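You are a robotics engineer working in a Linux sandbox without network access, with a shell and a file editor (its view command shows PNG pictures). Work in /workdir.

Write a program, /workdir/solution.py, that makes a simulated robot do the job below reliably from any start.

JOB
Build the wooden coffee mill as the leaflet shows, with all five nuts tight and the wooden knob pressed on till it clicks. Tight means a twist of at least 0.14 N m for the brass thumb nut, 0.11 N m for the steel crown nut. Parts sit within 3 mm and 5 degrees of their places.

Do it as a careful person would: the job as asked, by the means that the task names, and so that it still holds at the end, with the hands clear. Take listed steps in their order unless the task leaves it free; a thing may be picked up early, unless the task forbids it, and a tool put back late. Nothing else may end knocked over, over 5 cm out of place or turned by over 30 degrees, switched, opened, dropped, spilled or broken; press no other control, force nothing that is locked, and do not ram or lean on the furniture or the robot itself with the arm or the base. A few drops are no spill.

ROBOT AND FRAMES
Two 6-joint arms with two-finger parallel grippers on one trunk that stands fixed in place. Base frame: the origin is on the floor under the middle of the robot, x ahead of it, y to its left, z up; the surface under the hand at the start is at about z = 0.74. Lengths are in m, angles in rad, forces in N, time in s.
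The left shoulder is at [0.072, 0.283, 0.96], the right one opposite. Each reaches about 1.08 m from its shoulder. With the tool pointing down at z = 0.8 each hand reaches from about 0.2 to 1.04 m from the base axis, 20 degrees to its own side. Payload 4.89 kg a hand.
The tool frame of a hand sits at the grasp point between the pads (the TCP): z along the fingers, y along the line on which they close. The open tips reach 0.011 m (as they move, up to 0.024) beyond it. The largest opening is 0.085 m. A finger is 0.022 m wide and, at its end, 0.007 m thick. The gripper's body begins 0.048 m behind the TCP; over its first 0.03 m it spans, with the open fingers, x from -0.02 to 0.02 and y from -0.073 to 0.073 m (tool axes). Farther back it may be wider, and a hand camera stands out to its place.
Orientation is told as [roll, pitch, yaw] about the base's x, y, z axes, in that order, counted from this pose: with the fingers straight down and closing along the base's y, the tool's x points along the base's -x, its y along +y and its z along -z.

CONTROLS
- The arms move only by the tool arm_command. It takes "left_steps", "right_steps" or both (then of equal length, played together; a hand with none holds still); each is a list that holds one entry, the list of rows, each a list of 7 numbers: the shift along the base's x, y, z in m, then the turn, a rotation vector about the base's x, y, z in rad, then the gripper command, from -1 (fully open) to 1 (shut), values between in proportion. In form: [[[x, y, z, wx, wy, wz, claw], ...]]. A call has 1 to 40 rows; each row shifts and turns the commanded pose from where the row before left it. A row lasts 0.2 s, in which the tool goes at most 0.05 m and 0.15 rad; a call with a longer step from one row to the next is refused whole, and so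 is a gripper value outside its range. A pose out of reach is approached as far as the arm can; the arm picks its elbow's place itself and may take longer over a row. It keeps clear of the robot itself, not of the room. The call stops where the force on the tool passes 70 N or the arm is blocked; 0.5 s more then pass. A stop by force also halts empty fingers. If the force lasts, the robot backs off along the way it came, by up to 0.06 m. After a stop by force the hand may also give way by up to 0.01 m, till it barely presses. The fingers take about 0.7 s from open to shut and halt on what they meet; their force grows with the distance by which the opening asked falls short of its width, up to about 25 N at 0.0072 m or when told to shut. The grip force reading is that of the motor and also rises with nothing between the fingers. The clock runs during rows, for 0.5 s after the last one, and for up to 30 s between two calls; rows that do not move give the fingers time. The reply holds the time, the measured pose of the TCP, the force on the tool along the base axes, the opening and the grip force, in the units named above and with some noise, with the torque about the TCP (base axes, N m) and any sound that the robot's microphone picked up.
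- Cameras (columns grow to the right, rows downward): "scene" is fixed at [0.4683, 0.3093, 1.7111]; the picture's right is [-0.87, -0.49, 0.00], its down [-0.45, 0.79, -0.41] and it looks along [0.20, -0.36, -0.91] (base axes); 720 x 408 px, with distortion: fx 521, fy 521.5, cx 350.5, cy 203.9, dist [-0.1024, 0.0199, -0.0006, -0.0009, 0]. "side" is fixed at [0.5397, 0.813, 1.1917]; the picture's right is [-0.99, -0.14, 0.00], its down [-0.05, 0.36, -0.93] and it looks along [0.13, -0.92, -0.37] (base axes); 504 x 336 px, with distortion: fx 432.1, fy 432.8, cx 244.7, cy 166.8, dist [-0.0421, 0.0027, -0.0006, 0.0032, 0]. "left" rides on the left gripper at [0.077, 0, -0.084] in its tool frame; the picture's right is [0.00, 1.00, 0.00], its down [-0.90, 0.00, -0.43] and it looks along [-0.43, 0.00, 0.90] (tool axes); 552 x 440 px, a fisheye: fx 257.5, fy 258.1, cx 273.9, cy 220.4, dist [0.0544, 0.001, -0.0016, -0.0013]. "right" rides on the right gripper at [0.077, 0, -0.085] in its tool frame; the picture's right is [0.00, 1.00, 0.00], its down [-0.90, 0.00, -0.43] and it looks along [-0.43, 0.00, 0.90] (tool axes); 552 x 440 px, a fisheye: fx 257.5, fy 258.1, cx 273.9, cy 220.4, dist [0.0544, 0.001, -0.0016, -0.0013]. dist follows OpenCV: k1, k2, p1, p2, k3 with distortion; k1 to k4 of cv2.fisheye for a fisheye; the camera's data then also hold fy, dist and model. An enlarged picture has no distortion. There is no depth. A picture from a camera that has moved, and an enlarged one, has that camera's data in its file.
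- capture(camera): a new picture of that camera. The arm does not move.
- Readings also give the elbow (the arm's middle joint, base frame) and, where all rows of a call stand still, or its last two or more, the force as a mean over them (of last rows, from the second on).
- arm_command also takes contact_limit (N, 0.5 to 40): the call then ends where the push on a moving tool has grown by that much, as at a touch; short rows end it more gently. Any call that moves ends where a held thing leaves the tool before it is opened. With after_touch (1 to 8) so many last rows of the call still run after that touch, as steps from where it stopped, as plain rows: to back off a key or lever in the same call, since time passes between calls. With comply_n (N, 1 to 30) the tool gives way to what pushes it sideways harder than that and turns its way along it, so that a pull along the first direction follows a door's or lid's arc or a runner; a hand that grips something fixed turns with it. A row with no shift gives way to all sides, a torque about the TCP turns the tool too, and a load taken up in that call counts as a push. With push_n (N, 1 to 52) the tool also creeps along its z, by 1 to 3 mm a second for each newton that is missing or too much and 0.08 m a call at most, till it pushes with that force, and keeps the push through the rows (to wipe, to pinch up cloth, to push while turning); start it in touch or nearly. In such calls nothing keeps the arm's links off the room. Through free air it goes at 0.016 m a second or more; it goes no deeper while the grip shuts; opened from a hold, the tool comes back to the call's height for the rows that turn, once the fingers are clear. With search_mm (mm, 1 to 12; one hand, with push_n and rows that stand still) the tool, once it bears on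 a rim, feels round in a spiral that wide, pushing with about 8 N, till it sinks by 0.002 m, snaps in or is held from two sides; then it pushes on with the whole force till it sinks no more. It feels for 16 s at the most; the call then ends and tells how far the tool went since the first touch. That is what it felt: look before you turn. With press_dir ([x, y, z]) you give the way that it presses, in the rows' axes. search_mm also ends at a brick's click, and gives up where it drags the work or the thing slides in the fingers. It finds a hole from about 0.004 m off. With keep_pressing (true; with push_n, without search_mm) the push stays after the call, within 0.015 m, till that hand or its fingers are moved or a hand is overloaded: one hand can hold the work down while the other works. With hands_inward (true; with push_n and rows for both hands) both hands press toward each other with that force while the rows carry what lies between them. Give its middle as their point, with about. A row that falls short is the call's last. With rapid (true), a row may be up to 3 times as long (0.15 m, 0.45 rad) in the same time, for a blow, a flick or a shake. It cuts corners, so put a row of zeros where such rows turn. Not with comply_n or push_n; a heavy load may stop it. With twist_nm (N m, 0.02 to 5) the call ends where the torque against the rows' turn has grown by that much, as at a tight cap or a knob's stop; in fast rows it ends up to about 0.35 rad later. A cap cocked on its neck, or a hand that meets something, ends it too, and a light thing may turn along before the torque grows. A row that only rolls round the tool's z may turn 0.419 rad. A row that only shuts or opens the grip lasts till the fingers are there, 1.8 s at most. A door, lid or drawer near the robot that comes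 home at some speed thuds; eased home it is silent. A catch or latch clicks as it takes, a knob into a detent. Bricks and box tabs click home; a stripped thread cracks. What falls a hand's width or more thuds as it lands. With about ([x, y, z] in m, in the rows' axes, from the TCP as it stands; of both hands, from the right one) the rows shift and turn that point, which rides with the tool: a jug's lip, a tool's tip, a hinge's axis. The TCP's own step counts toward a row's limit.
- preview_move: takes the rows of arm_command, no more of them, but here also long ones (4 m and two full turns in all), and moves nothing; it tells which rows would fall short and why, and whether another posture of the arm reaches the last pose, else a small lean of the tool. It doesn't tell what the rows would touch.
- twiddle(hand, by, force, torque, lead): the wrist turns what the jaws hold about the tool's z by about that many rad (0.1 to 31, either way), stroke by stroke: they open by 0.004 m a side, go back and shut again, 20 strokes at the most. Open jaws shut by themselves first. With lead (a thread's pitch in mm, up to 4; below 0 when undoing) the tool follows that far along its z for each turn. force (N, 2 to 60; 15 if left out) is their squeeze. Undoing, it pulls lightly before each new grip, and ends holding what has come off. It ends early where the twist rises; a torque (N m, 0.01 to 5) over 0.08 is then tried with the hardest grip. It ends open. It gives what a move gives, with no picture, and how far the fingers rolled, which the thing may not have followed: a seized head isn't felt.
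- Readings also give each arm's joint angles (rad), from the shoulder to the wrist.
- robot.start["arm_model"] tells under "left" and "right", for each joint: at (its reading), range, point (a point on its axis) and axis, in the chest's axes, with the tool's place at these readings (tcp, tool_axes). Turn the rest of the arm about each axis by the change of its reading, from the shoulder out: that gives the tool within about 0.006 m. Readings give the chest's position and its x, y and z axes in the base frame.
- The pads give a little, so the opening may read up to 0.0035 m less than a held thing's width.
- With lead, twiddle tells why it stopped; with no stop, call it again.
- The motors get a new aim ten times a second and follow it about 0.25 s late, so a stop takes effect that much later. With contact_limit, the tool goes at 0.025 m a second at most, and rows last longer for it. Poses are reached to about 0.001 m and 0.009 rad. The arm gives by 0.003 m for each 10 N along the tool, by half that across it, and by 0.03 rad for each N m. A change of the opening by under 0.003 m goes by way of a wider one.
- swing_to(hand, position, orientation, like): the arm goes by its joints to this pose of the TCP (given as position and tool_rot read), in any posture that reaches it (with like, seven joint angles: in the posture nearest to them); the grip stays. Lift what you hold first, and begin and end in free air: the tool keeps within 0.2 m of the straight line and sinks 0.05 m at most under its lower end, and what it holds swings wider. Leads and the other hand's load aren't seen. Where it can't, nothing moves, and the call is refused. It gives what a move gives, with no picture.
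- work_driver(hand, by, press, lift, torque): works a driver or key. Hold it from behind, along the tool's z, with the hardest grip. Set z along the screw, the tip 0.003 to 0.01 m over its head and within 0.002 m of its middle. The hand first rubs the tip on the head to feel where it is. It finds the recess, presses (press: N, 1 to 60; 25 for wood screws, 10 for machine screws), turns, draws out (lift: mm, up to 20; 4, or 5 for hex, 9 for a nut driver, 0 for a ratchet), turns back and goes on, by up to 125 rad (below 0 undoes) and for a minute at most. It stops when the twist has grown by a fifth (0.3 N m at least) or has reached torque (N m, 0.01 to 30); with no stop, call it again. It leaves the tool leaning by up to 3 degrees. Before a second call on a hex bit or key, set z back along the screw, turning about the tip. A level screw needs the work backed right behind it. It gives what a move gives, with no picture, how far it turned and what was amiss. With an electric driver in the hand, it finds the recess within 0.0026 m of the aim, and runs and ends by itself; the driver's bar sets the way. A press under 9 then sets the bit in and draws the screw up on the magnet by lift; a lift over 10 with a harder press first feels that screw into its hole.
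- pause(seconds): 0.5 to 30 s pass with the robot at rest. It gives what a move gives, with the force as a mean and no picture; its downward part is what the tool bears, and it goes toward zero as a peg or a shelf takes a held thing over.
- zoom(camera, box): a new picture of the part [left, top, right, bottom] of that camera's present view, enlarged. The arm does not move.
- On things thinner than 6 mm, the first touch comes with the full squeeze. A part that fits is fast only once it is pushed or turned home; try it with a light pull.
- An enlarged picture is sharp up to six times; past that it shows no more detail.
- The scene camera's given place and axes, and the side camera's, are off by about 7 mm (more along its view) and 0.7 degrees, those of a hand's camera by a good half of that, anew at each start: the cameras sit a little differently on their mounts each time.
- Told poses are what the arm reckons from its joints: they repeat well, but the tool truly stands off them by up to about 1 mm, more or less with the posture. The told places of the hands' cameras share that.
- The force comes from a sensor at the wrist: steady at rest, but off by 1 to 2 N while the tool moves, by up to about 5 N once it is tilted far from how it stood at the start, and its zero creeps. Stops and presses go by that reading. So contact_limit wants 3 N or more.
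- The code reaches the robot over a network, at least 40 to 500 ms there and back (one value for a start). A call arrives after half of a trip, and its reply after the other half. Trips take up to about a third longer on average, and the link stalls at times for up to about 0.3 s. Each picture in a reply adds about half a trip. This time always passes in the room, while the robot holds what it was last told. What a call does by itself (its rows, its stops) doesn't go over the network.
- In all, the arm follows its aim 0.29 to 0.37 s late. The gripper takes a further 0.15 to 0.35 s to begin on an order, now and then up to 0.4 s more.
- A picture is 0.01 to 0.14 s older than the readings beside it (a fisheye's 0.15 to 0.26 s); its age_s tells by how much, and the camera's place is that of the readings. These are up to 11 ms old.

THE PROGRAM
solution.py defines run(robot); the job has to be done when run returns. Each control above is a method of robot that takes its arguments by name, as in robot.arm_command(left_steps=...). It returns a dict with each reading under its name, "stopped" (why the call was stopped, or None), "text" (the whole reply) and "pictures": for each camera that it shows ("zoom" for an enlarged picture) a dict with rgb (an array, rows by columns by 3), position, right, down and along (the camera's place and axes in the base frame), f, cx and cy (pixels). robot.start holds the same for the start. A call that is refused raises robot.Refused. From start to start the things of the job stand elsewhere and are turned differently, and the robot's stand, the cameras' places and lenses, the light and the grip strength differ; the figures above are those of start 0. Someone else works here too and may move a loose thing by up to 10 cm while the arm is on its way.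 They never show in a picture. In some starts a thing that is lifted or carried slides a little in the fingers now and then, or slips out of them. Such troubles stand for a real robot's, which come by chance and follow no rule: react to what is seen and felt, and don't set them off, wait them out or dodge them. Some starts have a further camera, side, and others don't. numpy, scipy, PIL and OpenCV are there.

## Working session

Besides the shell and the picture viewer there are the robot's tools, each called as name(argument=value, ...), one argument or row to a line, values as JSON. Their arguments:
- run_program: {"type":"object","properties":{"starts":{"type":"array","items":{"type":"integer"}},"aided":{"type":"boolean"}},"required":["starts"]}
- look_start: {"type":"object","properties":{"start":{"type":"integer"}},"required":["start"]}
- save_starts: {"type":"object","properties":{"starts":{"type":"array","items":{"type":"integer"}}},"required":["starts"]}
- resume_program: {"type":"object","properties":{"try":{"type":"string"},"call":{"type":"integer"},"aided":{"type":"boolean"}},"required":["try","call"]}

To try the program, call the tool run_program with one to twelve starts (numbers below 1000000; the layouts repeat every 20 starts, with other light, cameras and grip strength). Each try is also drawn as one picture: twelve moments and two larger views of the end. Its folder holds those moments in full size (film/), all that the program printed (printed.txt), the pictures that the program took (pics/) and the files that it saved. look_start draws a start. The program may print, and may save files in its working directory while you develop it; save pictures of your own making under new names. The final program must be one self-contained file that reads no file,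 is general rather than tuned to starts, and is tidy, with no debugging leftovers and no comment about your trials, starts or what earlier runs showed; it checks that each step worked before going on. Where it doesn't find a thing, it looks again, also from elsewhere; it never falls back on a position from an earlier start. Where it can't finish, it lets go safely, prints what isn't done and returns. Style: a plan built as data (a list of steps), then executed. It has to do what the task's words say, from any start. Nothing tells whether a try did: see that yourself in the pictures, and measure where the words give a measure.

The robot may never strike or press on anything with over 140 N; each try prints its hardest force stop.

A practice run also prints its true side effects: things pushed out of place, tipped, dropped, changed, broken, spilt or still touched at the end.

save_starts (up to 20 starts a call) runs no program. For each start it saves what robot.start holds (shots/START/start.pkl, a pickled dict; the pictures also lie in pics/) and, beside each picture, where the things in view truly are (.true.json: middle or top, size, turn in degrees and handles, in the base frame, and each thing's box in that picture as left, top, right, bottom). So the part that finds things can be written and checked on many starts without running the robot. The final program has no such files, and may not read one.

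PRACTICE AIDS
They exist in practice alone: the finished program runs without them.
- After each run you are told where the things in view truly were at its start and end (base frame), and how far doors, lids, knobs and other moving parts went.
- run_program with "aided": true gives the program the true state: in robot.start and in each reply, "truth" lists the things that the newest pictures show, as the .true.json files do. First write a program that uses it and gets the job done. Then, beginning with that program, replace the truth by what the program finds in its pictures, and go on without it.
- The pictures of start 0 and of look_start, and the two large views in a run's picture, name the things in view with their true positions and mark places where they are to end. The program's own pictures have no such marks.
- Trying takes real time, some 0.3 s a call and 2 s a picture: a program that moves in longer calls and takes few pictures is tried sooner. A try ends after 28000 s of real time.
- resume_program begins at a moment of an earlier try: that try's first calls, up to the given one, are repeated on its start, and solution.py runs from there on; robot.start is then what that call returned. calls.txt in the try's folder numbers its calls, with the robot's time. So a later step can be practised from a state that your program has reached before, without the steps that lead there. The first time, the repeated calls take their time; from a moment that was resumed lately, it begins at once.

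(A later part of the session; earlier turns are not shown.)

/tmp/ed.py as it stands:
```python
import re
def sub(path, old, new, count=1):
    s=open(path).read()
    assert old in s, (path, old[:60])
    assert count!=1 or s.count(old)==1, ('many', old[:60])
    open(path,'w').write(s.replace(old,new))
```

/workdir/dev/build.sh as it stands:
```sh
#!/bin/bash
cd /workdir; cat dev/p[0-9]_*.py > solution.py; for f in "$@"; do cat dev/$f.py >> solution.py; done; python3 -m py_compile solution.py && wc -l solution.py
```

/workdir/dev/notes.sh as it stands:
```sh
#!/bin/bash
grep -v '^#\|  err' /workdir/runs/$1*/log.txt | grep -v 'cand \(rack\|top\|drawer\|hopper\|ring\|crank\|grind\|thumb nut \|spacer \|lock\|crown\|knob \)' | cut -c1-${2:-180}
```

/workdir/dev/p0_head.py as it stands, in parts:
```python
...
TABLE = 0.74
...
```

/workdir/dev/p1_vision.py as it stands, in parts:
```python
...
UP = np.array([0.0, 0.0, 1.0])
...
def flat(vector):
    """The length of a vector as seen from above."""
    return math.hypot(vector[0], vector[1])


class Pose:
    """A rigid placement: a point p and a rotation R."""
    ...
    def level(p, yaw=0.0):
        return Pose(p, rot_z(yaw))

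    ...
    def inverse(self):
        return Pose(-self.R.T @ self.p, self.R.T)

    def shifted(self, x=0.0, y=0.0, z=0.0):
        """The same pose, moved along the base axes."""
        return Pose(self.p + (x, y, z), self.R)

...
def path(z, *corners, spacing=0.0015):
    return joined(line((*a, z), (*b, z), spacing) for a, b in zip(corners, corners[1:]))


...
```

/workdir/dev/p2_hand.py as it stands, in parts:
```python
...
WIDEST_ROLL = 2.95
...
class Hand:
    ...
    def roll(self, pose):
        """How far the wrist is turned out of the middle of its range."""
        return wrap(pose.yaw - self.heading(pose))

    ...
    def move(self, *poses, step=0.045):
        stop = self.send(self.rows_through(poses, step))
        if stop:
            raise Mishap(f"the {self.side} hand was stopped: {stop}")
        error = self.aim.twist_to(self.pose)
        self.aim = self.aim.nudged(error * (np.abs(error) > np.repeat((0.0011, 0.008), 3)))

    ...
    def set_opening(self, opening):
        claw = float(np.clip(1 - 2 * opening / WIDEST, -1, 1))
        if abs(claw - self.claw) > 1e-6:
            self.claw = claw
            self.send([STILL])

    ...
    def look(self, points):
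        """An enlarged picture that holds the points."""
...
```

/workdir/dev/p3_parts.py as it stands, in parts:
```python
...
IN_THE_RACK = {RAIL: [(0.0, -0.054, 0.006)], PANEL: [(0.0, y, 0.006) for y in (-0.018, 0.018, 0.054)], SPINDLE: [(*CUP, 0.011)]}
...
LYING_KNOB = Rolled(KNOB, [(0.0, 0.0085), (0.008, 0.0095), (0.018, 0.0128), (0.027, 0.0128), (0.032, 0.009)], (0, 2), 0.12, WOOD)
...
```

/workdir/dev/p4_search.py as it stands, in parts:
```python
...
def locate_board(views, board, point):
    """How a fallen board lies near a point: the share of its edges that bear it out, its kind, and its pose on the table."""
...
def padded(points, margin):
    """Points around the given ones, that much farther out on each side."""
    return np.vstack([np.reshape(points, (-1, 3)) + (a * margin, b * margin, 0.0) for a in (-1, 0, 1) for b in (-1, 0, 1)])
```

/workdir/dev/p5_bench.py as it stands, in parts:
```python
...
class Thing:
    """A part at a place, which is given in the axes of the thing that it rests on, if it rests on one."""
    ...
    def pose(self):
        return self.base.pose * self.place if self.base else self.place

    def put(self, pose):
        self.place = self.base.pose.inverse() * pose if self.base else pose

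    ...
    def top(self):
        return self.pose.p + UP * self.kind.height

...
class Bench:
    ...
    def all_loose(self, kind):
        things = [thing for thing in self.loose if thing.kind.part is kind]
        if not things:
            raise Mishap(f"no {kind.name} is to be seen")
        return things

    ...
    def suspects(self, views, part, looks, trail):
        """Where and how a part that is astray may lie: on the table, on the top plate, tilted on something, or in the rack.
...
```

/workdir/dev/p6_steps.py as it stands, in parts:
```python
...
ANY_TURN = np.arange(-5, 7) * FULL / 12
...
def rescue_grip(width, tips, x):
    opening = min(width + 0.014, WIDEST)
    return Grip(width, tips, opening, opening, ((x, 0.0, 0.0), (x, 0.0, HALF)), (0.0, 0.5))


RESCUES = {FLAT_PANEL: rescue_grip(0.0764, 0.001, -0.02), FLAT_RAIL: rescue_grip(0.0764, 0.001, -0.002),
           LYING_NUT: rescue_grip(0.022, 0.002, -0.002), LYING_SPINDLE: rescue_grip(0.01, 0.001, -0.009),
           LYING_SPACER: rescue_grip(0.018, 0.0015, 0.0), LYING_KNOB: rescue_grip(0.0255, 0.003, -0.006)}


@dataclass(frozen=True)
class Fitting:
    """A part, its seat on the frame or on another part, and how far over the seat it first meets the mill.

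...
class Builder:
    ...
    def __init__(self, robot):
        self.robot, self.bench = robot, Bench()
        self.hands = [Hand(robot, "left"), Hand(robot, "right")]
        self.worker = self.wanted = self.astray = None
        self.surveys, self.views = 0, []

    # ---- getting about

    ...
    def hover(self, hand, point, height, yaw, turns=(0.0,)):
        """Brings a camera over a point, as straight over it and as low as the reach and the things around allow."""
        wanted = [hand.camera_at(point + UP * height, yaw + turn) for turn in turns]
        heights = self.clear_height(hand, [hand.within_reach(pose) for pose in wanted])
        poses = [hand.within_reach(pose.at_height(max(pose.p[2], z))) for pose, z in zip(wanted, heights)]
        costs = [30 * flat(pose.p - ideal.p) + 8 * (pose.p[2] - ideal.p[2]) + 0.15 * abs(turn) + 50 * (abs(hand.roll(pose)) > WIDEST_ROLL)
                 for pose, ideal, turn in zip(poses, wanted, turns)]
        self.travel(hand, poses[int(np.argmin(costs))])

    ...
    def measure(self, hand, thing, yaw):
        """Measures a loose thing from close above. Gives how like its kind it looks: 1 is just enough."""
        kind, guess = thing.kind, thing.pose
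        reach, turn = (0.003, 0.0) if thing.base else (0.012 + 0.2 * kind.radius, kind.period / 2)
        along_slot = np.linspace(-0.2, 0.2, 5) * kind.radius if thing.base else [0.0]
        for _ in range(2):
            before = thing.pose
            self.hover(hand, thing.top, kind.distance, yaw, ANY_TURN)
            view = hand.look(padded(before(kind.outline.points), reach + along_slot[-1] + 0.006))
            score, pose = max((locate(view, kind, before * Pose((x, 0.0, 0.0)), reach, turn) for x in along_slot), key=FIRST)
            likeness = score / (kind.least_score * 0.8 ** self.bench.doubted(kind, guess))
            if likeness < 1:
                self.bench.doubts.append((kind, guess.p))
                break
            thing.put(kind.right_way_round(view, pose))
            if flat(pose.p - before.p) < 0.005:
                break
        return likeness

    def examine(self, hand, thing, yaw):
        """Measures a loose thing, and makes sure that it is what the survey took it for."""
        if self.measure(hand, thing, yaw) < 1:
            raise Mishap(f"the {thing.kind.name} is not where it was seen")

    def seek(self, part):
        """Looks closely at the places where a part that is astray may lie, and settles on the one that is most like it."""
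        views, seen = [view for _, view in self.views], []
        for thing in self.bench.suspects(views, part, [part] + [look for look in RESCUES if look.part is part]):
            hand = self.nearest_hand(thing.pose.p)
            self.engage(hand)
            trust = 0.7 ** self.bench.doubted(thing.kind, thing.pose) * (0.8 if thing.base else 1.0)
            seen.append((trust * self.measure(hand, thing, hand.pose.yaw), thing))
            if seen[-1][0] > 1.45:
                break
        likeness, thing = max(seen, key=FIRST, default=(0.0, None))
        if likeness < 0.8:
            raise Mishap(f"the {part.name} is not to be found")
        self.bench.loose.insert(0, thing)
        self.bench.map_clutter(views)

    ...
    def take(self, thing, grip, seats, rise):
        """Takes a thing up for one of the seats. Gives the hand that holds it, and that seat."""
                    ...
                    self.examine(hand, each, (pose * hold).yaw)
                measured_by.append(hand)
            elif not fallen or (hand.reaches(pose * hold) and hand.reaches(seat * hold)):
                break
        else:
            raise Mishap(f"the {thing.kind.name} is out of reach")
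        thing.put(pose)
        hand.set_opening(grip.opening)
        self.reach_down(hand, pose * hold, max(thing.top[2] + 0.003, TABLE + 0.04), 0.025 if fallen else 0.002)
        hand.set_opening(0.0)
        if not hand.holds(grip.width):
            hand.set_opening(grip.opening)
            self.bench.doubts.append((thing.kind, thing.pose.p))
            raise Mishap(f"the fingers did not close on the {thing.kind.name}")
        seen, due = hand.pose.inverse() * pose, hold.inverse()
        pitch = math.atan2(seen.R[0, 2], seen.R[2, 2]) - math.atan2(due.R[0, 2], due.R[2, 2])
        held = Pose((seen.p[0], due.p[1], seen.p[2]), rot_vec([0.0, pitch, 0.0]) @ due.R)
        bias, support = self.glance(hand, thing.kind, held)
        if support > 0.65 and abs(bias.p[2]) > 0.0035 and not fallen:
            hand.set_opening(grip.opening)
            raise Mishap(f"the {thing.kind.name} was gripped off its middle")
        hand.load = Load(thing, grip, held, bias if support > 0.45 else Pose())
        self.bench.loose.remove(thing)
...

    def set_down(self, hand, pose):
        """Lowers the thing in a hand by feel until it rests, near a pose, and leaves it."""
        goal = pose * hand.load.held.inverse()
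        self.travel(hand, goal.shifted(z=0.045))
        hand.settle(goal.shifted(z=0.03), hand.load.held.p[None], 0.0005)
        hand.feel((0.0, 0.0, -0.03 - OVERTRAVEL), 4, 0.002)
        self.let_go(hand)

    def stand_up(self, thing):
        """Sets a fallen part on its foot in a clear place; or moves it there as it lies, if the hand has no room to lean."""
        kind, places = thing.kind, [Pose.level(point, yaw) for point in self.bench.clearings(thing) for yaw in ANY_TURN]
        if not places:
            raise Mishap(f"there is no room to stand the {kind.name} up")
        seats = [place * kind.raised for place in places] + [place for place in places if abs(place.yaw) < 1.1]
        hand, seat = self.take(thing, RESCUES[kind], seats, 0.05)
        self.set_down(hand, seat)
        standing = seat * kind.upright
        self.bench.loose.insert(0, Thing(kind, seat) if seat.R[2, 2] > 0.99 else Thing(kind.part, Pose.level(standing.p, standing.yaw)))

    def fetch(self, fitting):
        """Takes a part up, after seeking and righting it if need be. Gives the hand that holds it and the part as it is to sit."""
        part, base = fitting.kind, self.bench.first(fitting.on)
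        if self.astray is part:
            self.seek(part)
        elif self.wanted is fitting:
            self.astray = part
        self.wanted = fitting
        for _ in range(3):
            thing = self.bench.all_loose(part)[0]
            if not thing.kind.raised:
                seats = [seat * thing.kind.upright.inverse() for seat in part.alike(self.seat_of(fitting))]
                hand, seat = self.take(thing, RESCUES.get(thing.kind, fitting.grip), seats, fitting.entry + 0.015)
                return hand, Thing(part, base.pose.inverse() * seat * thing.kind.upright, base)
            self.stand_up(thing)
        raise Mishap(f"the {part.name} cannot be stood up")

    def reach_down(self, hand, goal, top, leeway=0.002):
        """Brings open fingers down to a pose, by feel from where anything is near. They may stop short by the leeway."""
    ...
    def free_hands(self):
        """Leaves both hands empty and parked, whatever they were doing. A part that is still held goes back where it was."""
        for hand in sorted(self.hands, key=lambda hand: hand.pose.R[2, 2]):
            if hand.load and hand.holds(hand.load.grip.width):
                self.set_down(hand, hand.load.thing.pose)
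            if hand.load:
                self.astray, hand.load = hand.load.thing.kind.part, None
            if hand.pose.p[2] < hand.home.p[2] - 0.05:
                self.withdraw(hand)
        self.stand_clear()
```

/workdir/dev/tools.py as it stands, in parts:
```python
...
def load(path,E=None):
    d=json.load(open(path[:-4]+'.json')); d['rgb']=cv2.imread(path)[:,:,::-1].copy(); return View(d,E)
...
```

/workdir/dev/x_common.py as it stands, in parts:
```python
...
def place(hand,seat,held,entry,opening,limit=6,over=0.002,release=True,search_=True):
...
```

```bash
cd /workdir; cat dev/p1_vision.py; cat dev/dbg.py; cat dev/cfg.py dev/cfg_drops2.py
```

```text
# ---------------------------------------------------------------- geometry

UP = np.array([0.0, 0.0, 1.0])


def rot_z(angle):
    c, s = math.cos(angle), math.sin(angle)
    return np.array([[c, -s, 0.0], [s, c, 0.0], [0.0, 0.0, 1.0]])


def rot_vec(vector):
    return Rotation.from_rotvec(vector).as_matrix()


def wrap(angle, period=FULL):
    return (angle + period / 2) % period - period / 2


def flat(vector):
    """The length of a vector as seen from above."""
    return math.hypot(vector[0], vector[1])


class Pose:
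    """A rigid placement: a point p and a rotation R."""

    def __init__(self, p=(0.0, 0.0, 0.0), R=None):
        self.p = np.array(p, float)
        self.R = np.eye(3) if R is None else np.array(R, float)

    @staticmethod
    def level(p, yaw=0.0):
        return Pose(p, rot_z(yaw))

    @staticmethod
    def leaning(p, yaw, lean):
        """A pose whose z axis leans back, away from its x axis."""
        return Pose(p, rot_z(yaw) @ rot_vec([0.0, -lean, 0.0]))

    def __mul__(self, other):
        return Pose(self.p + self.R @ other.p, self.R @ other.R)

    def __call__(self, points):
        return np.asarray(points, float) @ self.R.T + self.p

    def inverse(self):
        return Pose(-self.R.T @ self.p, self.R.T)

    def shifted(self, x=0.0, y=0.0, z=0.0):
        """The same pose, moved along the base axes."""
        return Pose(self.p + (x, y, z), self.R)

    def at_height(self, z):
        return Pose((self.p[0], self.p[1], z), self.R)

    def turned(self, angle):
        """The same pose, turned about its own z axis."""
        return Pose(self.p, self.R @ rot_z(angle))

    def nudged(self, twist):
        """The pose moved by twist[:3] and turned about its own point by twist[3:]."""
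        return Pose(self.p + twist[:3], rot_vec(twist[3:]) @ self.R)

    def twist_to(self, other):
        return np.r_[other.p - self.p, Rotation.from_matrix(other.R @ self.R.T).as_rotvec()]

    @property
    def yaw(self):
        return math.atan2(self.R[1, 0] - self.R[0, 1], self.R[0, 0] + self.R[1, 1])


# ---------------------------------------------------------------- outlines

class Outline:
    """Edges of a part as sample points with their tangents, in the part's own axes."""

    def __init__(self, points, tangents):
        self.points, self.tangents = np.asarray(points, float), np.asarray(tangents, float)

    def __add__(self, other):
        return Outline(np.vstack([self.points, other.points]), np.vstack([self.tangents, other.tangents]))

    def __len__(self):
        return len(self.points)

    def placed(self, pose):
        return Outline(pose(self.points), self.tangents @ pose.R.T)

    def only(self, keep):
        return Outline(self.points[keep], self.tangents[keep])


def circle(radius, z, x=0.0, y=0.0, count=None):
    a = np.linspace(0, FULL, count or int(np.clip(radius * 5000, 24, 96)), endpoint=False)
    return Outline(np.c_[x + radius * np.cos(a), y + radius * np.sin(a), np.full(len(a), z)],
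                   np.c_[-np.sin(a), np.cos(a), np.zeros(len(a))])


def line(a, b, spacing=0.0015):
    a, b = np.array(a, float), np.array(b, float)
    length = np.linalg.norm(b - a)
    count = max(3, int(length / spacing))
    s = (np.arange(count)[:, None] + 1.0) / (count + 1)
    return Outline(a + s * (b - a), np.tile((b - a) / length, (count, 1)))


def joined(outlines):
    return functools.reduce(operator.add, outlines)


def path(z, *corners, spacing=0.0015):
    return joined(line((*a, z), (*b, z), spacing) for a, b in zip(corners, corners[1:]))


def rectangle(x, y, z, spacing=0.0015):
    return path(z, (-x, -y), (x, -y), (x, y), (-x, y), (-x, -y), spacing=spacing)


def mirrored(outline, x=(1, -1), y=(1, -1)):
    return joined(Outline(outline.points * (a, b, 1), outline.tangents * (a, b, 1)) for a in x for b in y)


def ring(radius, z, count=12):
    return circle(radius, z, count=count).points


# ---------------------------------------------------------------- pictures

FAINT_EDGE = 0.06


def sample(image, uv):
    """Bilinear samples of an image at pixel places uv (..., 2); zero outside of it."""
    places = np.asarray(uv, np.float32).reshape(-1, 2)
    count = len(places)
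    padded = np.zeros((-(-count // 1024) * 1024, 2), np.float32)
    padded[:count] = places
    values = cv2.remap(image, padded.reshape(-1, 1024, 2), None, cv2.INTER_LINEAR)
    return values.reshape(len(padded), -1)[:count].reshape(uv.shape[:-1] + image.shape[2:])


def doubled_angles(gx, gy):
    """Edge direction as a doubled angle, from the slopes of the colours; its length nears one at any distinct edge."""
    xx, yy, xy = (gx * gx).sum(2), (gy * gy).sum(2), (gx * gy).sum(2)
    return np.dstack([xx - yy, 2 * xy]) / (xx + yy + FAINT_EDGE ** 2)[..., None]


def camera_pose(picture):
    axes = np.array([picture["right"], picture["down"], picture["along"]], float).T
    return Pose(picture["position"], Rotation.from_matrix(axes).as_matrix())


class View:
    """An enlarged (undistorted) picture of a hand's camera, and where that hand stood."""

    def __init__(self, picture, hand_pose, mount):
        self.rgb = np.ascontiguousarray(picture["rgb"], np.uint8)
        self.f, self.centre = float(picture["f"]), np.array([picture["cx"], picture["cy"]], float)
        self.hand_pose, self.camera = hand_pose, hand_pose * mount
        self.logarithm = np.log(self.rgb.astype(np.float32) + 25.0)
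        self.warmth = np.log(cv2.GaussianBlur(self.rgb.astype(np.float32), (0, 0), 1.5) + 10.0) @ np.float32([1.0, -0.3, -0.7])
        self.table_warmth = np.percentile(self.warmth[::4, ::4], 15)
        self._gradients = {}

    def project(self, points):
        local = (np.asarray(points, float) - self.camera.p) @ self.camera.R
        return local[..., :2] / np.maximum(local[..., 2:], 1e-3) * self.f + self.centre

    def scale(self, point):
        """Pixels per metre at a point."""
        return self.f / max(0.02, (point - self.camera.p) @ self.camera.R[:, 2])

    def inside(self, uv, margin=3):
        rows, columns = self.rgb.shape[:2]
        return ((uv[..., 0] > margin) & (uv[..., 0] < columns - 1 - margin)
                & (uv[..., 1] > margin) & (uv[..., 1] < rows - 1 - margin))

    def tint(self):
        """For each pixel, how much warmer its colour is than the table, which is the coldest thing around."""
        return self.warmth - self.table_warmth

    def gradients(self, blur):
        """Slopes of the logarithmic colours along columns and rows, scaled to the height of a step."""
        if blur not in self._gradients:
            image = cv2.GaussianBlur(self.logarithm, (0, 0), blur)
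            gain = 2.5 * math.hypot(blur, 1.0) / 8
            self._gradients[blur] = (cv2.Sobel(image, cv2.CV_32F, 1, 0) * gain, cv2.Sobel(image, cv2.CV_32F, 0, 1) * gain)
        return self._gradients[blur]

    def edge_places(self, outline):
        """Pixel places and unit normals of an outline that is given in the base frame."""
        uv = self.project(outline.points)
        along = self.project(outline.points + 1e-4 * outline.tangents) - uv
        along /= np.linalg.norm(along, axis=-1, keepdims=True) + 1e-12
        return uv, np.stack([along[..., 1], -along[..., 0]], -1)

    def nearest_edges(self, outline, reach):
        """For each sample: the pixel of the best edge within reach (m), the normal, and a weight."""
        uv, n = self.edge_places(outline)
        half = max(2.5, reach * self.scale(outline.points.mean(0)))
        steps = np.linspace(-half, half, 25)
        places = uv[:, None] + steps[None, :, None] * n[:, None]
        gx, gy = (sample(g, places) for g in self.gradients(float(np.clip(round(half / 5), 1.0, 3.0))))
        nx, ny = n[:, None, :1], n[:, None, 1:]
        across = np.linalg.norm(gx * nx + gy * ny, axis=2)
        strength = np.maximum(across - 0.7 * np.linalg.norm(gx * ny - gy * nx, axis=2), 0)
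        middle = across[:, 1:-1]
        is_peak = (middle >= across[:, :-2]) & (middle > across[:, 2:])
        merit = np.sqrt(strength[:, 1:-1]) * is_peak * np.exp(-0.8 * (steps[1:-1] / half) ** 2)
        k = merit.argmax(1) + 1
        rows = np.arange(len(k))
        before, peak, after = across[rows, k - 1], across[rows, k], across[rows, k + 1]
        offset = steps[k] + (steps[1] - steps[0]) * np.clip(0.5 * (before - after) / (before - 2 * peak + after - 1e-9), -1, 1)
        weight = strength[rows, k] ** 2 / (strength[rows, k] ** 2 + FAINT_EDGE ** 2)
        return uv + offset[:, None] * n, n, weight * (merit.max(1) > 0) * self.inside(uv, half)


def fit_outline(views, outline, pose, freedom, reaches=(0.0012, 0.0007, 0.0004, 0.0004)):
    """Draws an outline onto the edges of the views. freedom: the usual error of x, y, z and the three turns."""
    freedom = np.asarray(freedom, float)
    free = np.flatnonzero(freedom)
    moved = np.zeros(6)
    for reach in reaches:
        found = [(view, *view.nearest_edges(outline.placed(pose), reach)) for view in views]

        def misses(trial):
            return np.concatenate([((view.project(trial(outline.points)) - uv) * n).sum(1) / view.scale(pose.p)
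                                   for view, uv, n, _ in found])

        weights = np.concatenate([entry[3] for entry in found])
        for _ in range(4):
            miss = misses(pose)
            slopes = np.array([(misses(pose.nudged(np.eye(6)[k] * 1e-5)) - miss) / 1e-5 for k in free]).T
            w = weights / (1 + (miss / (0.35 * reach)) ** 2) / (0.0006 ** 2)
            prior = 1 / freedom[free] ** 2
            step = np.zeros(6)
            step[free] = -np.linalg.solve(slopes.T @ (slopes * w[:, None]) + np.diag(prior),
                                          slopes.T @ (w * miss) + prior * moved[free])
            pose, moved = pose.nudged(step), moved + step
    support = float(np.mean(weights * (np.abs(misses(pose)) < 0.00035)))
    return pose, support


import pickle as _pk, io as _io, os as _os, time as _time
np.set_printoptions(precision=4,suppress=True,linewidth=170)
_look=Hand.look; TAG=['']; CALLS=[0]
def _look2(self,*a,**k):
    v=_look(self,*a,**k)
    _pk.dump(dict(side=self.side,tag=TAG[0],hp=v.hand_pose.p,hR=v.hand_pose.R,mp=self.mount.p,mR=self.mount.R,f=v.f,cx=v.centre[0],cy=v.centre[1],
        jpg=cv2.imencode('.png',v.rgb)[1],t=self.reply['time'],opening=self.opening),open(f'v{CALLS[0]:04d}.pkl','wb'))
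    return v
Hand.look=_look2
_send=Hand.send
def _send2(self,rows,**k):
    r=_send(self,rows,**k)
    e=np.r_[self.pose.p-self.aim.p,Rotation.from_matrix(self.pose.R@self.aim.R.T).as_rotvec()]*1000
    LOG.write(f'      err {e.round(1)}\n')
    return r
Hand.send=_send2
class Spy:
    """Counts and logs the calls."""
    def __init__(s,robot): s._r=robot; s.start=robot.start; s.Refused=robot.Refused; s.truth=robot.start.get('truth')
    def __getattr__(s,name):
        f=getattr(s._r,name)
        def g(**k):
            t0=_time.time(); r=f(**k); CALLS[0]+=1
            if r.get('truth'): s.truth=r['truth']
            side='left' if 'left_steps' in k else 'right' if 'right_steps' in k else k.get('hand')
            if name=='preview_move': note('preview',r['text'][:150])
            elif side:
                o={a:b for a,b in k.items() if 'steps' not in a and a!='hand'}
                extra=[l for l in r['text'].split('\n') if l.strip() and l not in str(r['stopped']) and not l.startswith(('left_','right_','time','chest','left j','right j','truth'))]
                F=r.get(side+'_mean force',r[side+'_contact_force'])
                LOG.write(f"#{CALLS[0]} {TAG[0]} t={r['time']} ({_time.time()-t0:.1f}s) {name} {side} {o or ''} p={r[side+'_position']} r={r[side+'_tool_rot']} F={F} T={r[side+'_torque']} w={r[side+'_opening']} g={r[side+'_grasp_force']} {'STOP '+str(r['stopped']).replace('the force on the tool changed by as much as was asked','touch').replace("; the commanded pose now lies on the row's line, as far along as the tool got",'') if r['stopped'] else ''} {' | '.join(extra)}\n"); LOG.flush()
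            return r
        return g
class _Log:
    f=None
    def write(s,t):
        s.f=s.f or open('log.txt','w'); s.f.write(t)
    def flush(s): s.f.flush()
LOG=_Log()
def note(*a):
    t=' '.join(str(x) for x in a); LOG.write('   '+t+'\n'); LOG.flush()
def save_state(state,robot,name):
    class P(_pk.Pickler):
        def persistent_id(s,o):
            if o is robot: return ('robot',)
            if isinstance(o,type) and globals().get(o.__name__) is o: return ('g',o.__name__)
            if isinstance(o,Kind): return ('g',[k for k,v in globals().items() if v is o][0])
    P(open(f'state_{CALLS[0]:04d}_{name}.pkl','wb')).dump((state,CALLS[0]))
def load_state(robot,path):
    class U(_pk.Unpickler):
        def persistent_load(s,i): return robot if i[0]=='robot' else globals()[i[1]]
    state,CALLS[0]=U(open(path,'rb')).load()
    return state

def _who(k): return k.name+'*'*(k.part is not k)
_locate=locate
def locate(view,kind,guess,reach,turn=0.0):
    s,p=_locate(view,kind,guess,reach,turn)
    note(f'locate {_who(kind)} v{CALLS[0]} score {s:.2f} at {p.p[:2]} yaw {math.degrees(p.yaw):.1f} moved {((p.p-guess.p)*1000)[:2].round(1)} {math.degrees(wrap(p.yaw-guess.yaw)):.1f}')
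    return s,p
_choose=Builder.choose
def _choose2(self,t,grip,*a):
    c=_choose(self,t,grip,*a); hand,hold,pose,seat=c
    note(f'choose {_who(t.kind)} {hand.side} lean {math.acos(min(1,hold.R[2,2])):.2f} crowd {crowding(self.bench.reliefs((t,t.base)),hand.body(pose*hold,grip.opening)):.1f} rolls {hand.roll(pose*hold):.2f} {hand.roll(seat*hold):.2f} seat {seat.p.round(3)} {(seat*hold).R[:,2].round(2)}')
    return c
Builder.choose=_choose2
_lower=Builder.lower
def _lower2(self,hand,f,mouth,seat,groping):
    r=_lower(self,hand,f,mouth,seat,groping); e=((hand.pose*hand.load.upright).p-seat.p)*1000
    note(f'LOWER {f.kind.name} {r} off {e.round(1)}'); SUM.append(f'{f.kind.name.split()[-1]}:{hand.side[0]}{e[2]:.1f}'+('' if r else '!'))
    return r
Builder.lower=_lower2
_cand=Bench.candidates
def _cand2(self,views,kind,*a):
    r=_cand(self,views,kind,*a); CANDS[kind]=[p for s,p in r]
    note(f'cand {_who(kind)}',' '.join(f'{s:.2f}({p.p[0]:.3f},{p.p[1]:.3f},{math.degrees(p.yaw):.0f})' for s,p in r[:6 if kind is NUT else 3]))
    return r
Bench.candidates=_cand2
SUM=[]
_track=track
def track(v,o):
    p,s=_track(v,o); note(f'track v{CALLS[0]} {s:.2f}',(Pose().twist_to(p)[[0,2,4]]*(1000,1000,57.3)).round(1)); return p,s
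_follow=Builder.follow_load
def _follow2(self,hand):
    h=hand.load.held; _follow(self,hand)
    if hand.load.held is not h: print('SLIDE',hand.load.thing.kind.name,CALLS[0],(h.twist_to(hand.load.held)*np.repeat((1000,57.3),3)).round(1))
Builder.follow_load=_follow2
_sd=Builder.spin_down
def _sd2(self,hand,nut,grip):
    _sd(self,hand,nut,grip); note(f'screwed {nut.screwed:.1f}'); SUM.append(f'({nut.screwed:.1f})')
Builder.spin_down=_sd2
_lc=label_contrast
def label_contrast(v,s):
    r=_lc(v,s); note(f'label {r:.3f}'); return r
CANDS={}
def decoys(b):
    seen=[t.pose.p for t in b.bench.loose]; TAG[0]='decoy'
    for K in (KNOB,CROWN,LOCK,SPACER,WHEEL,BURR,NUT):
        for p in CANDS[K][:6 if K is NUT else 3]:
            if min(flat(p.p-q) for q in seen)<0.025 or p.p[0]>0.9 or p.p[1]>0: continue
            seen.append(p.p); h=b.hands[1]; b.engage(h)
            b.hover(h,p.p+UP*0.02,LOOKING_HEIGHT,h.pose.yaw,ANY_TURN); h.look(padded(p.p+UP*0.015,0.04)); note('decoy',K.name,p.p)
def run(robot):
    robot=Spy(robot); t0=_time.time(); ROBOT.append(robot); CAMS.extend(robot.start.get('pictures',{}))
    if CFG.get('state'):
        builder,first=load_state(robot,CFG['state']); _pk.dump(0,open('resumed','wb'))
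        for hand in builder.hands: hand.read(robot.start)
    else: builder,first=Builder(robot),0
    global ATTEMPTS
    ATTEMPTS=CFG.get('attempts',ATTEMPTS)
    for index,step in enumerate(PLAN):
        if index<first or any(w in step[0] for w in CFG.get('skip',())): continue
        if index>=CFG.get('last',99): break
        TAG[0]=f's{index}'; note('=====',index,step[0],f'real {_time.time()-t0:.0f}', _time.strftime('%H:%M:%S'))
        views=builder.views
        if index>3: builder.views=[]
        if index>0 and (index>3 or CFG.get('last',99)<6): save_state((builder,index),robot,f's{index}')
        builder.views=views
        if not perform(builder,*step):
            print('FAILED',index,step[0]); break
        if step[1] is Builder.calibrate:
            h=[h for h in builder.hands if h.side==step[2]][0]; note('mount',h.told_mount.twist_to(h.mount)*1000)
        if step[1] is Builder.find_front: note('front',builder.bench.mill.pose.p,math.degrees(builder.bench.mill.pose.yaw))
        if step[1] is Builder.take_stock and CFG.get('decoys'): decoys(builder)
    if 'after' in CFG: CFG['after'](builder)
    print(' '.join(SUM)); print(f'real {_time.time()-t0:.0f} s, calls {CALLS[0]}, sim {builder.hands[0].reply["time"]}',_time.strftime('%H:%M:%S'))
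_print=print
def print(*a):
    _print(*a); note('PRINT',*a)
    if ROBOT and ':' in str(a[0]) and str(a[0])[:4] in ('put ','tigh','pres','turn'):
        for cam in ('scene','side'):
            if cam in CAMS: cv2.imwrite(f'mishap_{CALLS[0]:04d}_{cam}.png',ROBOT[0].capture(camera=cam)['pictures'][cam]['rgb'][:,:,::-1])
ROBOT=[]; CAMS=['scene']
CFG=dict(attempts=4)
def test(b):
    b.astray=b.wanted=None; b.bench.fixtures=b.bench.clutter; t0=_time.time()
    for h in b.hands: h.shunned=[]
    b.bench.first_places=[p for n,p,y in _pk.load(open('/workdir/my/stock3.pkl','rb'))[0]]
    for index in (5,6,7,8,9,10,11,13,15,17,19,20,21):
        step=PLAN[index]; part=step[2].kind; TAG[0]=f's{index}'; note('=====',index,step[0],_time.strftime('%H:%M:%S'))
        views=b.views; b.views=[]; save_state((b,index),b.robot,f's{index}'); b.views=views
        if index in (5,6,7,8,9,17,20):
            b.astray=part if index>5 else RAIL
            b.survey()
        if not perform(b,*step):
            print('FAILED',index); b.free_hands()
            if index!=8: break
CFG=dict(attempts=2,last=5,after=test,state='/workdir/runs/026_start23/state_0327_dropped.pkl')
```

```bash
cd /workdir; cat > /tmp/e1.py <<'EOF'
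import sys; sys.path.insert(0,'/tmp')
from ed import sub
P='/workdir/dev/p6_steps.py'
sub(P,'''LYING_SPACER: rescue_grip(0.018, 0.0015, 0.0), LYING_KNOB: rescue_grip(0.0255, 0.003, -0.006)}
''','''LYING_SPACER: rescue_grip(0.018, 0.0015, 0.0), LYING_KNOB: rescue_grip(0.0255, 0.003, -0.006)}


def tilted_grip(kind):
    return rescue_grip(0.0764, max(0.001, kind.middle.p[2] - 0.012), 0.004)
''')
sub(P,'''        self.surveys, self.views = 0, []

    # ---- getting about''','''        self.surveys, self.views, self.trail = 0, [], np.array([hand.home.p for hand in self.hands])

    # ---- getting about''')
sub(P,'''        costs = [30 * flat(pose.p - ideal.p) + 8 * (pose.p[2] - ideal.p[2]) + 0.15 * abs(turn) + 50 * (abs(hand.roll(pose)) > WIDEST_ROLL)
''','''        costs = [30 * flat(pose.p - ideal.p) + 8 * (pose.p[2] - ideal.p[2]) + 0.15 * abs(turn)
                 + 30 * max(0.0, 0.33 - pose.p[0]) + 50 * (abs(hand.roll(pose)) > WIDEST_ROLL)
''')
sub(P,'''        reach, turn = (0.003, 0.0) if thing.base else (0.012 + 0.2 * kind.radius, kind.period / 2)
''','''        leaning = 0.013 if self.astray is kind else 0.003
        reach, turn = (leaning, 0.0) if thing.base else (0.012 + 0.2 * kind.radius, kind.period / 2)
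''')
sub(P,'''    def examine(self, hand, thing, yaw):''','''    def measure_board(self, hand, thing, yaw):
        """Like measure, but finds from two sides how a fallen board is tilted."""
        board, guess, views = thing.kind.board, thing.pose, []
        for side in (-0.035, 0.035):
            self.hover(hand, guess.p + (0.0, side, 0.0), 0.22, yaw, ANY_TURN)
            views.append(hand.look(padded(guess.p + UP * 0.015, 0.085)))
        support, thing.kind, thing.place = locate_board(views, board, guess.p)
        if support < 0.55:
            self.bench.doubts.append((board, guess.p))
        return support / 0.55

    def examine(self, hand, thing, yaw):''')
sub(P,'''        for thing in self.bench.suspects(views, part, [part] + [look for look in RESCUES if look.part is part]):''',
'''        for thing in self.bench.suspects(views, part, [part] + [look for look in RESCUES if look.part is part], self.trail):''')
sub(P,'''            seen.append((trust * self.measure(hand, thing, hand.pose.yaw), thing))
''','''            measure = self.measure_board if thing.kind.board else self.measure
            seen.append((trust * measure(hand, thing, hand.pose.yaw), thing))
''')
sub(P,'''        self.reach_down(hand, pose * hold, max(thing.top[2] + 0.003, TABLE + 0.04), 0.025 if fallen else 0.002)
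        hand.set_opening(0.0)
''','''        self.reach_down(hand, pose * hold, max(thing.top[2] + 0.003, TABLE + 0.04), 0.025 if fallen else 0.002)
        if thing.base:
            self.straighten(hand, thing)
        hand.set_opening(0.0)
''')
sub(P,'''        seen, due = hand.pose.inverse() * pose, hold.inverse()''','''        seen, due = hand.pose.inverse() * thing.pose, hold.inverse()''')
sub(P,'''    def set_down(self, hand, pose):''','''    def straighten(self, hand, thing):
        """Brings open fingers, and with them a part that leans in the rack, over the middle of its slot."""
        way = min(thing.base.pose(IN_THE_RACK[thing.kind]) - thing.pose.p, key=flat)
        shift = hand.pose.R[:, 1] * (hand.pose.R[:, 1] @ way)
        if flat(shift) > 0.003:
            hand.move(hand.aim.shifted(*shift), step=0.005)
            thing.put(thing.pose.shifted(*shift))

    def set_down(self, hand, pose):''')
sub(P,'''        """Sets a fallen part on its foot in a clear place; or moves it there as it lies, if the hand has no room to lean."""''',
'''        """Rights a fallen part in a clear place; or moves it there as it lies, if the hand has no room to lean."""''')
sub(P,'''        seats = [place * kind.raised for place in places] + [place for place in places if abs(place.yaw) < 1.1]
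        hand, seat = self.take(thing, RESCUES[kind], seats, 0.05)
        self.set_down(hand, seat)
        standing = seat * kind.upright
        self.bench.loose.insert(0, Thing(kind, seat) if seat.R[2, 2] > 0.99 else Thing(kind.part, Pose.level(standing.p, standing.yaw)))
''','''        seats = [place * kind.raised for place in places] + [place for place in places if kind in RESCUES and abs(place.yaw) < 1.1]
        hand, seat = self.take(thing, RESCUES.get(kind) or tilted_grip(kind), seats, 0.05)
        self.set_down(hand, seat)
        ends = seat * kind.upright
        self.bench.loose.insert(0, Thing(kind.righted, Pose.level(ends.p, ends.yaw)) if ends.R[2, 2] > 0.8 else Thing(kind, seat))
''')
sub(P,'''        for _ in range(3):
            thing = self.bench.all_loose(part)[0]
''','''        for _ in range(5):
            thing = self.bench.all_loose(part)[0]
            if not self.astray:
                self.trail = np.array([thing.pose.p] * 2)
''')
sub(P,'''                self.astray, hand.load = hand.load.thing.kind.part, None
''','''                thing, hand.load = hand.load.thing, None
                self.astray, self.trail = thing.kind.part, np.array([thing.pose.p, hand.pose.p])
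''')
EOF
python3 /tmp/e1.py; dev/build.sh dbg cfg; cat dev/mock.py; cat dev/off.py; dev/notes.sh 033_start24 170 | tail -60
```

```text
1821 solution.py
exec(open('/workdir/dev/tools.py').read())
KN={k.name:k for k in (FRAME,*LOOSE_KINDS)}
class Mock:
    class Refused(Exception): pass
    def __init__(s,i):
        s.start=pickle.load(open(f'/workdir/shots/{i}/start.pkl','rb')); s.r=dict(s.start); s.t=0; s.width=0; s.spun=0; s.calls=0; s.pics=0; s.warn=set()
    def zoom(s,camera,box):
        s.pics+=1
        if min(box[2]-box[0],box[3]-box[1])<24: s.warn.add('box')
        return dict(pictures=dict(zoom=dict(rgb=np.zeros((16,16,3)),f=600,cx=8,cy=8)))
    def twiddle(s,hand,**k): s.spun=0; s.t+=15; return dict(s.r,stopped='the twist at the wrist rose to the torque asked for')
    def arm_command(s,**k):
        side='left' if 'left_steps' in k else 'right'; h=[h for h in B.hands if h.side==side][0]; rows=k[side+'_steps'][0]; s.calls+=1
        assert 1<=len(rows)<=40,len(rows)
        p=h.aim; stop=None; roll=h.roll(p)
        for r in rows:
            r=np.array(r); rolling=np.linalg.norm(np.cross(r[3:6],p.R[:,2]))<1e-3 and not r[:3].any()
            assert np.linalg.norm(r[:3])<=0.05 and np.linalg.norm(r[3:6])<=(0.419 if rolling else 0.15),r
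            p=p.nudged(r[:6]); s.t+=0.2
            if h.stretch(p)>0.8135: s.warn.add(f'{TITLE} stretch {h.stretch(p):.3f}')
            roll+=wrap(h.roll(p)-roll)
            if abs(roll)>3.02: s.warn.add(f'{TITLE} roll')
        if 'contact_limit' in k and R.width and h.load: stop='touch'
        if k.get('twist_nm')==0.06:
            s.spun+=5.8
            if s.spun>38: stop='torque'
        w=max((1-rows[-1][6])*0.0425,s.width if rows[-1][6]>0.99 else 0); s.t+=0.8
        s.r=dict(s.r,stopped=stop,text='heard: snap',**{side+'_position':p.p,side+'_tool_rot':Rotation.from_matrix(p.R).as_euler('xyz'),side+'_opening':w}); return s.r
def locate(view,kind,guess,reach,turn=0): return 0.9,guess
def track(v,o): return Pose(),0.9
def identify(self,views,astray=None):
    L,self.clutter=pickle.load(open(f'/workdir/my/stock{I}.pkl','rb'))
    th=[Thing(KN[n],Pose.level(p,y)) for n,p,y in L]; self.mill=th[0]; self.loose=th[1:]
    self.loose+=[Thing(k,Pose(p),th[1]) for k,ps in IN_THE_RACK.items() for p in ps]
Bench.identify=identify
_ch=Builder.choose
def ch(self,t,grip,seats,rise):
    c=_ch(self,t,grip,seats,rise); hand,hold,pose,seat=c; R.width=grip.width
    rel=self.bench.reliefs((t,t.base)); g=pose*hold
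    CH[TITLE]=(hand.side[0],round(math.acos(min(1,hold.R[2,2])),2),round(crowding(rel,g(hand_shell(grip.opening))),1),round(effort(hand,g,0.05),1),round(effort(hand,seat*hold,rise),1),t.kind.name)
    if os.environ.get('WHY') and (CH[TITLE][1]>0 or CH[TITLE][2]>2) and TITLE not in SEEN:
        SEEN.add(TITLE); sh=hand_shell(grip.opening); best=[]
        for h0 in grip.hand_poses(0.0):
            for p in t.kind.alike(t.pose):
                best.append((effort(hand,p*h0,0.05)+crowding(rel,(p*h0)(sh)),effort(hand,p*h0,0.05),p*h0))
        c0,e0,g0=min(best,key=lambda b:b[0]); P=g0(sh); why=[]
        for nm,ws in zip('kc',rel):
            for r,m in zip(ws,MARGINS):
                o=sample(r,map_cells(P))-P[:,2]; k=o.argmax()
                if o[k]+m>0: why.append((nm,m,round(float(o[k]),3),sh[k].round(3).tolist(),P[k].round(2).tolist()))
        print('  WHY',TITLE,CH[TITLE][:3],round(c0,1),round(e0,1),t.pose.p.round(2),why[:2])
    return c
SEEN=set()
Builder.choose=ch
_hv=Builder.hover
def hv(self,hand,point,height,*a):
    _hv(self,hand,point,height,*a); c=(hand.pose*hand.mount).p
    if flat(c-point)>0.015 or c[2]-point[2]>height+0.06: R.warn.add(f'{TITLE[4:]} look off {flat(c-point):.2f} h {c[2]-point[2]:.2f}')
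Builder.hover=hv
for I in map(int,sys.argv[1:]):
    SEEN.clear(); R=Mock(I); B=Builder(R); CH={}
    for TITLE,action,*a in PLAN:
        try: action(B,*a)
        except Mishap as e:
            if 'label' not in str(e): print(I,TITLE,e); break
    print(I,f't={R.t:.0f} calls={R.calls} pics={R.pics}',''.join(c[0] for c in CH.values()),[c for c in CH.values() if c[1]>0 or c[2]>1.2 or max(c[3:5])>1.2],sorted(R.warn),flush=True)
exec(open('/workdir/dev/tools.py').read())
def load_state(path):
    class U(pickle.Unpickler):
        def persistent_load(s,i): return None if i[0]=='robot' else globals()[i[1]]
    return U(open(path,'rb')).load()[0][0]
def use_survey(b,run,a,c):
    b.views=[([h for h in b.hands if h.side==v.d['side']][0],v) for v in lvs(run) if a<=v.n<=c]; print(len(b.views),'views'); b.take_stock()
def relief_image(b):
    k,c=b.bench.reliefs(); im=np.dstack([np.clip((k[0]-0.72)*2000,0,255),np.zeros(MAP_SHAPE),np.clip((c[0]-0.70)*900,0,255)]).astype(np.uint8)
    return im[::-1,::-1].copy()
   ===== 4 find the frame's front real 130 03:39:39
   locate frame v60 score 0.33 at [ 0.6266 -0.0433] yaw 157.1 moved [0.1 0.7] 0.8
   label 0.496
   label 0.006
   front [ 0.6266 -0.0433  0.74  ] 157.0851456651103
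   ===== 5 put the drawer in real 152 03:40:00
   choose drawer left lean 0.00 crowd 0.0 rolls -1.42 1.67 seat [ 0.632 -0.031  0.754] [0. 0. 1.]
   locate drawer v67 score 0.75 at [0.5605 0.1369] yaw -6.6 moved [ 0.  -0.6] -0.1
   choose drawer left lean 0.00 crowd 0.0 rolls -1.42 1.67 seat [ 0.632 -0.031  0.754] [0. 0. 1.]
   track v73 0.85 [-0.1 -0.4 -0.5]
   locate posts v76 score 0.56 at [ 0.6266 -0.0436] yaw 67.7 moved [ 0.  -0.3] 0.6
   track v77 0.79 [ 0.1 -0.3 -0.4]
   LOWER drawer True off [0.2 0.2 0.3]
   ===== 6 put the right wall in real 195 03:40:44
   choose wall panel left lean 0.00 crowd 0.6 rolls -1.40 -1.45 seat [ 0.585 -0.026  0.754] [0. 0. 1.]
   locate rack v85 score 0.80 at [0.7518 0.1634] yaw -89.9 moved [-0.7  1.9] 0.4
   locate wall panel v87 score 0.52 at [0.7346 0.1689] yaw -89.9 moved [ 0.7 -2.1] 0.0
   locate wall panel v87 score 0.71 at [0.7346 0.164 ] yaw -89.9 moved [ 0.7 -3.2] 0.0
   locate wall panel v87 score 0.85 at [0.7345 0.1631] yaw -89.9 moved [ 0.7 -0.3] 0.0
   locate wall panel v87 score 0.78 at [0.7345 0.1631] yaw -89.9 moved [0.7 3.5] 0.0
   locate wall panel v87 score 0.56 at [0.7346 0.154 ] yaw -89.9 moved [ 0.7 -1.6] 0.0
   choose wall panel left lean 0.00 crowd 0.6 rolls -1.39 -1.45 seat [ 0.585 -0.026  0.754] [0. 0. 1.]
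   track v93 0.79 [0.  0.7 0.4]
   PRINT put the right wall in: the left hand was stopped: stopped in row 9 (left hand): the held thing left the tool; the commanded pose is now the measured one
   cand mill 0.38(0.626,-0.044,68) 0.17(0.596,-0.128,71) 0.16(0.700,-0.086,43)
   cand wall panel 0.41(0.814,0.280,91) 0.36(0.573,0.280,91) 0.36(0.487,0.278,91)
   cand wall panel* 0.33(0.562,0.286,0) 0.31(0.259,-0.380,0) 0.31(0.791,0.283,87)
   locate wall panel v123 score 0.30 at [0.8095 0.2948] yaw 93.3 moved [-4.5 14.8] 2.4
   locate wall panel v125 score 0.36 at [0.5797 0.2615] yaw 0.0 moved [  7.2 -18.5] -90.9
   locate wall panel v127 score 0.38 at [0.4783 0.2963] yaw 90.0 moved [-8.7 17.8] -0.9
   locate wall panel* v129 score 0.28 at [0.5768 0.2944] yaw 0.1 moved [14.8  8.4] 0.1
   locate wall panel v131 score 0.34 at [0.7381 0.1697] yaw -92.9 moved [ 0.2 -1.9] 0.0
   locate wall panel v131 score 0.31 at [0.7382 0.169 ] yaw -92.9 moved [0.4 1.2] 0.0
   locate wall panel v131 score 0.34 at [0.7388 0.1629] yaw -92.9 moved [ 1.3 -1. ] 0.0
   locate wall panel v131 score 0.31 at [0.7386 0.163 ] yaw -92.9 moved [1.3 2.9] 0.0
   locate wall panel v131 score 0.30 at [0.7365 0.1538] yaw -92.9 moved [-0.7 -2.5] 0.0
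   PRINT put the right wall in: the wall panel is not to be found
   cand mill 0.43(0.626,-0.045,68) 0.22(0.713,-0.079,68) 0.18(0.671,-0.033,14)
   cand wall panel 0.38(0.904,-0.246,0) 0.35(0.262,0.166,10) 0.34(0.415,0.412,91)
   cand wall panel* 0.34(0.259,-0.149,0) 0.34(0.259,-0.469,0) 0.33(0.259,-0.278,0)
   locate wall panel v157 score 0.32 at [ 0.9183 -0.2465] yaw -0.8 moved [14.3 -0. ] -0.8
   locate wall panel v160 score 0.26 at [0.2676 0.1794] yaw 97.4 moved [ 5.6 13.4] 87.3
   locate wall panel* v163 score 0.05 at [ 0.2453 -0.1695] yaw 28.5 moved [-13.7 -20.5] 28.5
   locate wall panel v166 score 0.25 at [0.4014 0.4133] yaw 92.7 moved [-13.6   1.3] 1.9
   locate wall panel v168 score 0.33 at [0.7369 0.1693] yaw -89.1 moved [ 1.  -1.1] 0.0
   locate wall panel v168 score 0.32 at [0.7369 0.1693] yaw -89.1 moved [1.  2.8] 0.0
   locate wall panel v168 score 0.32 at [0.737  0.1652] yaw -89.1 moved [1.  2.5] 0.0
   locate wall panel v168 score 0.30 at [0.7378 0.1561] yaw -89.1 moved [ 1.7 -2.8] 0.0
   locate wall panel v168 score 0.35 at [0.7378 0.1543] yaw -89.1 moved [ 1.7 -0.7] 0.0
   PRINT put the right wall in: the wall panel is not to be found
   cand mill 0.38(0.627,-0.044,68) 0.17(0.702,-0.086,45) 0.17(0.597,-0.128,71)
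   cand wall panel 0.39(0.413,0.280,91) 0.38(0.737,0.278,91) 0.36(1.016,-0.452,175)
   cand wall panel* 0.33(0.259,-0.383,0) 0.32(0.415,0.286,0) 0.30(0.787,0.287,179)
   locate wall panel v195 score 0.43 at [0.4133 0.2973] yaw 90.1 moved [-0.2 17.3] -0.8
   locate wall panel v197 score 0.37 at [0.732  0.2956] yaw 78.7 moved [-5.5 17.1] -12.2
   locate wall panel v200 score 0.23 at [ 1.0092 -0.4479] yaw 173.5 moved [-7.3  4.1] -1.5
   PRINT put the right wall in: the right hand was stopped: out of reach
   PRINT FAILED 6 put the right wall in
   PRINT drawer:l0.3
   PRINT real 441 s, calls 204, sim 421.6 03:44:50
```

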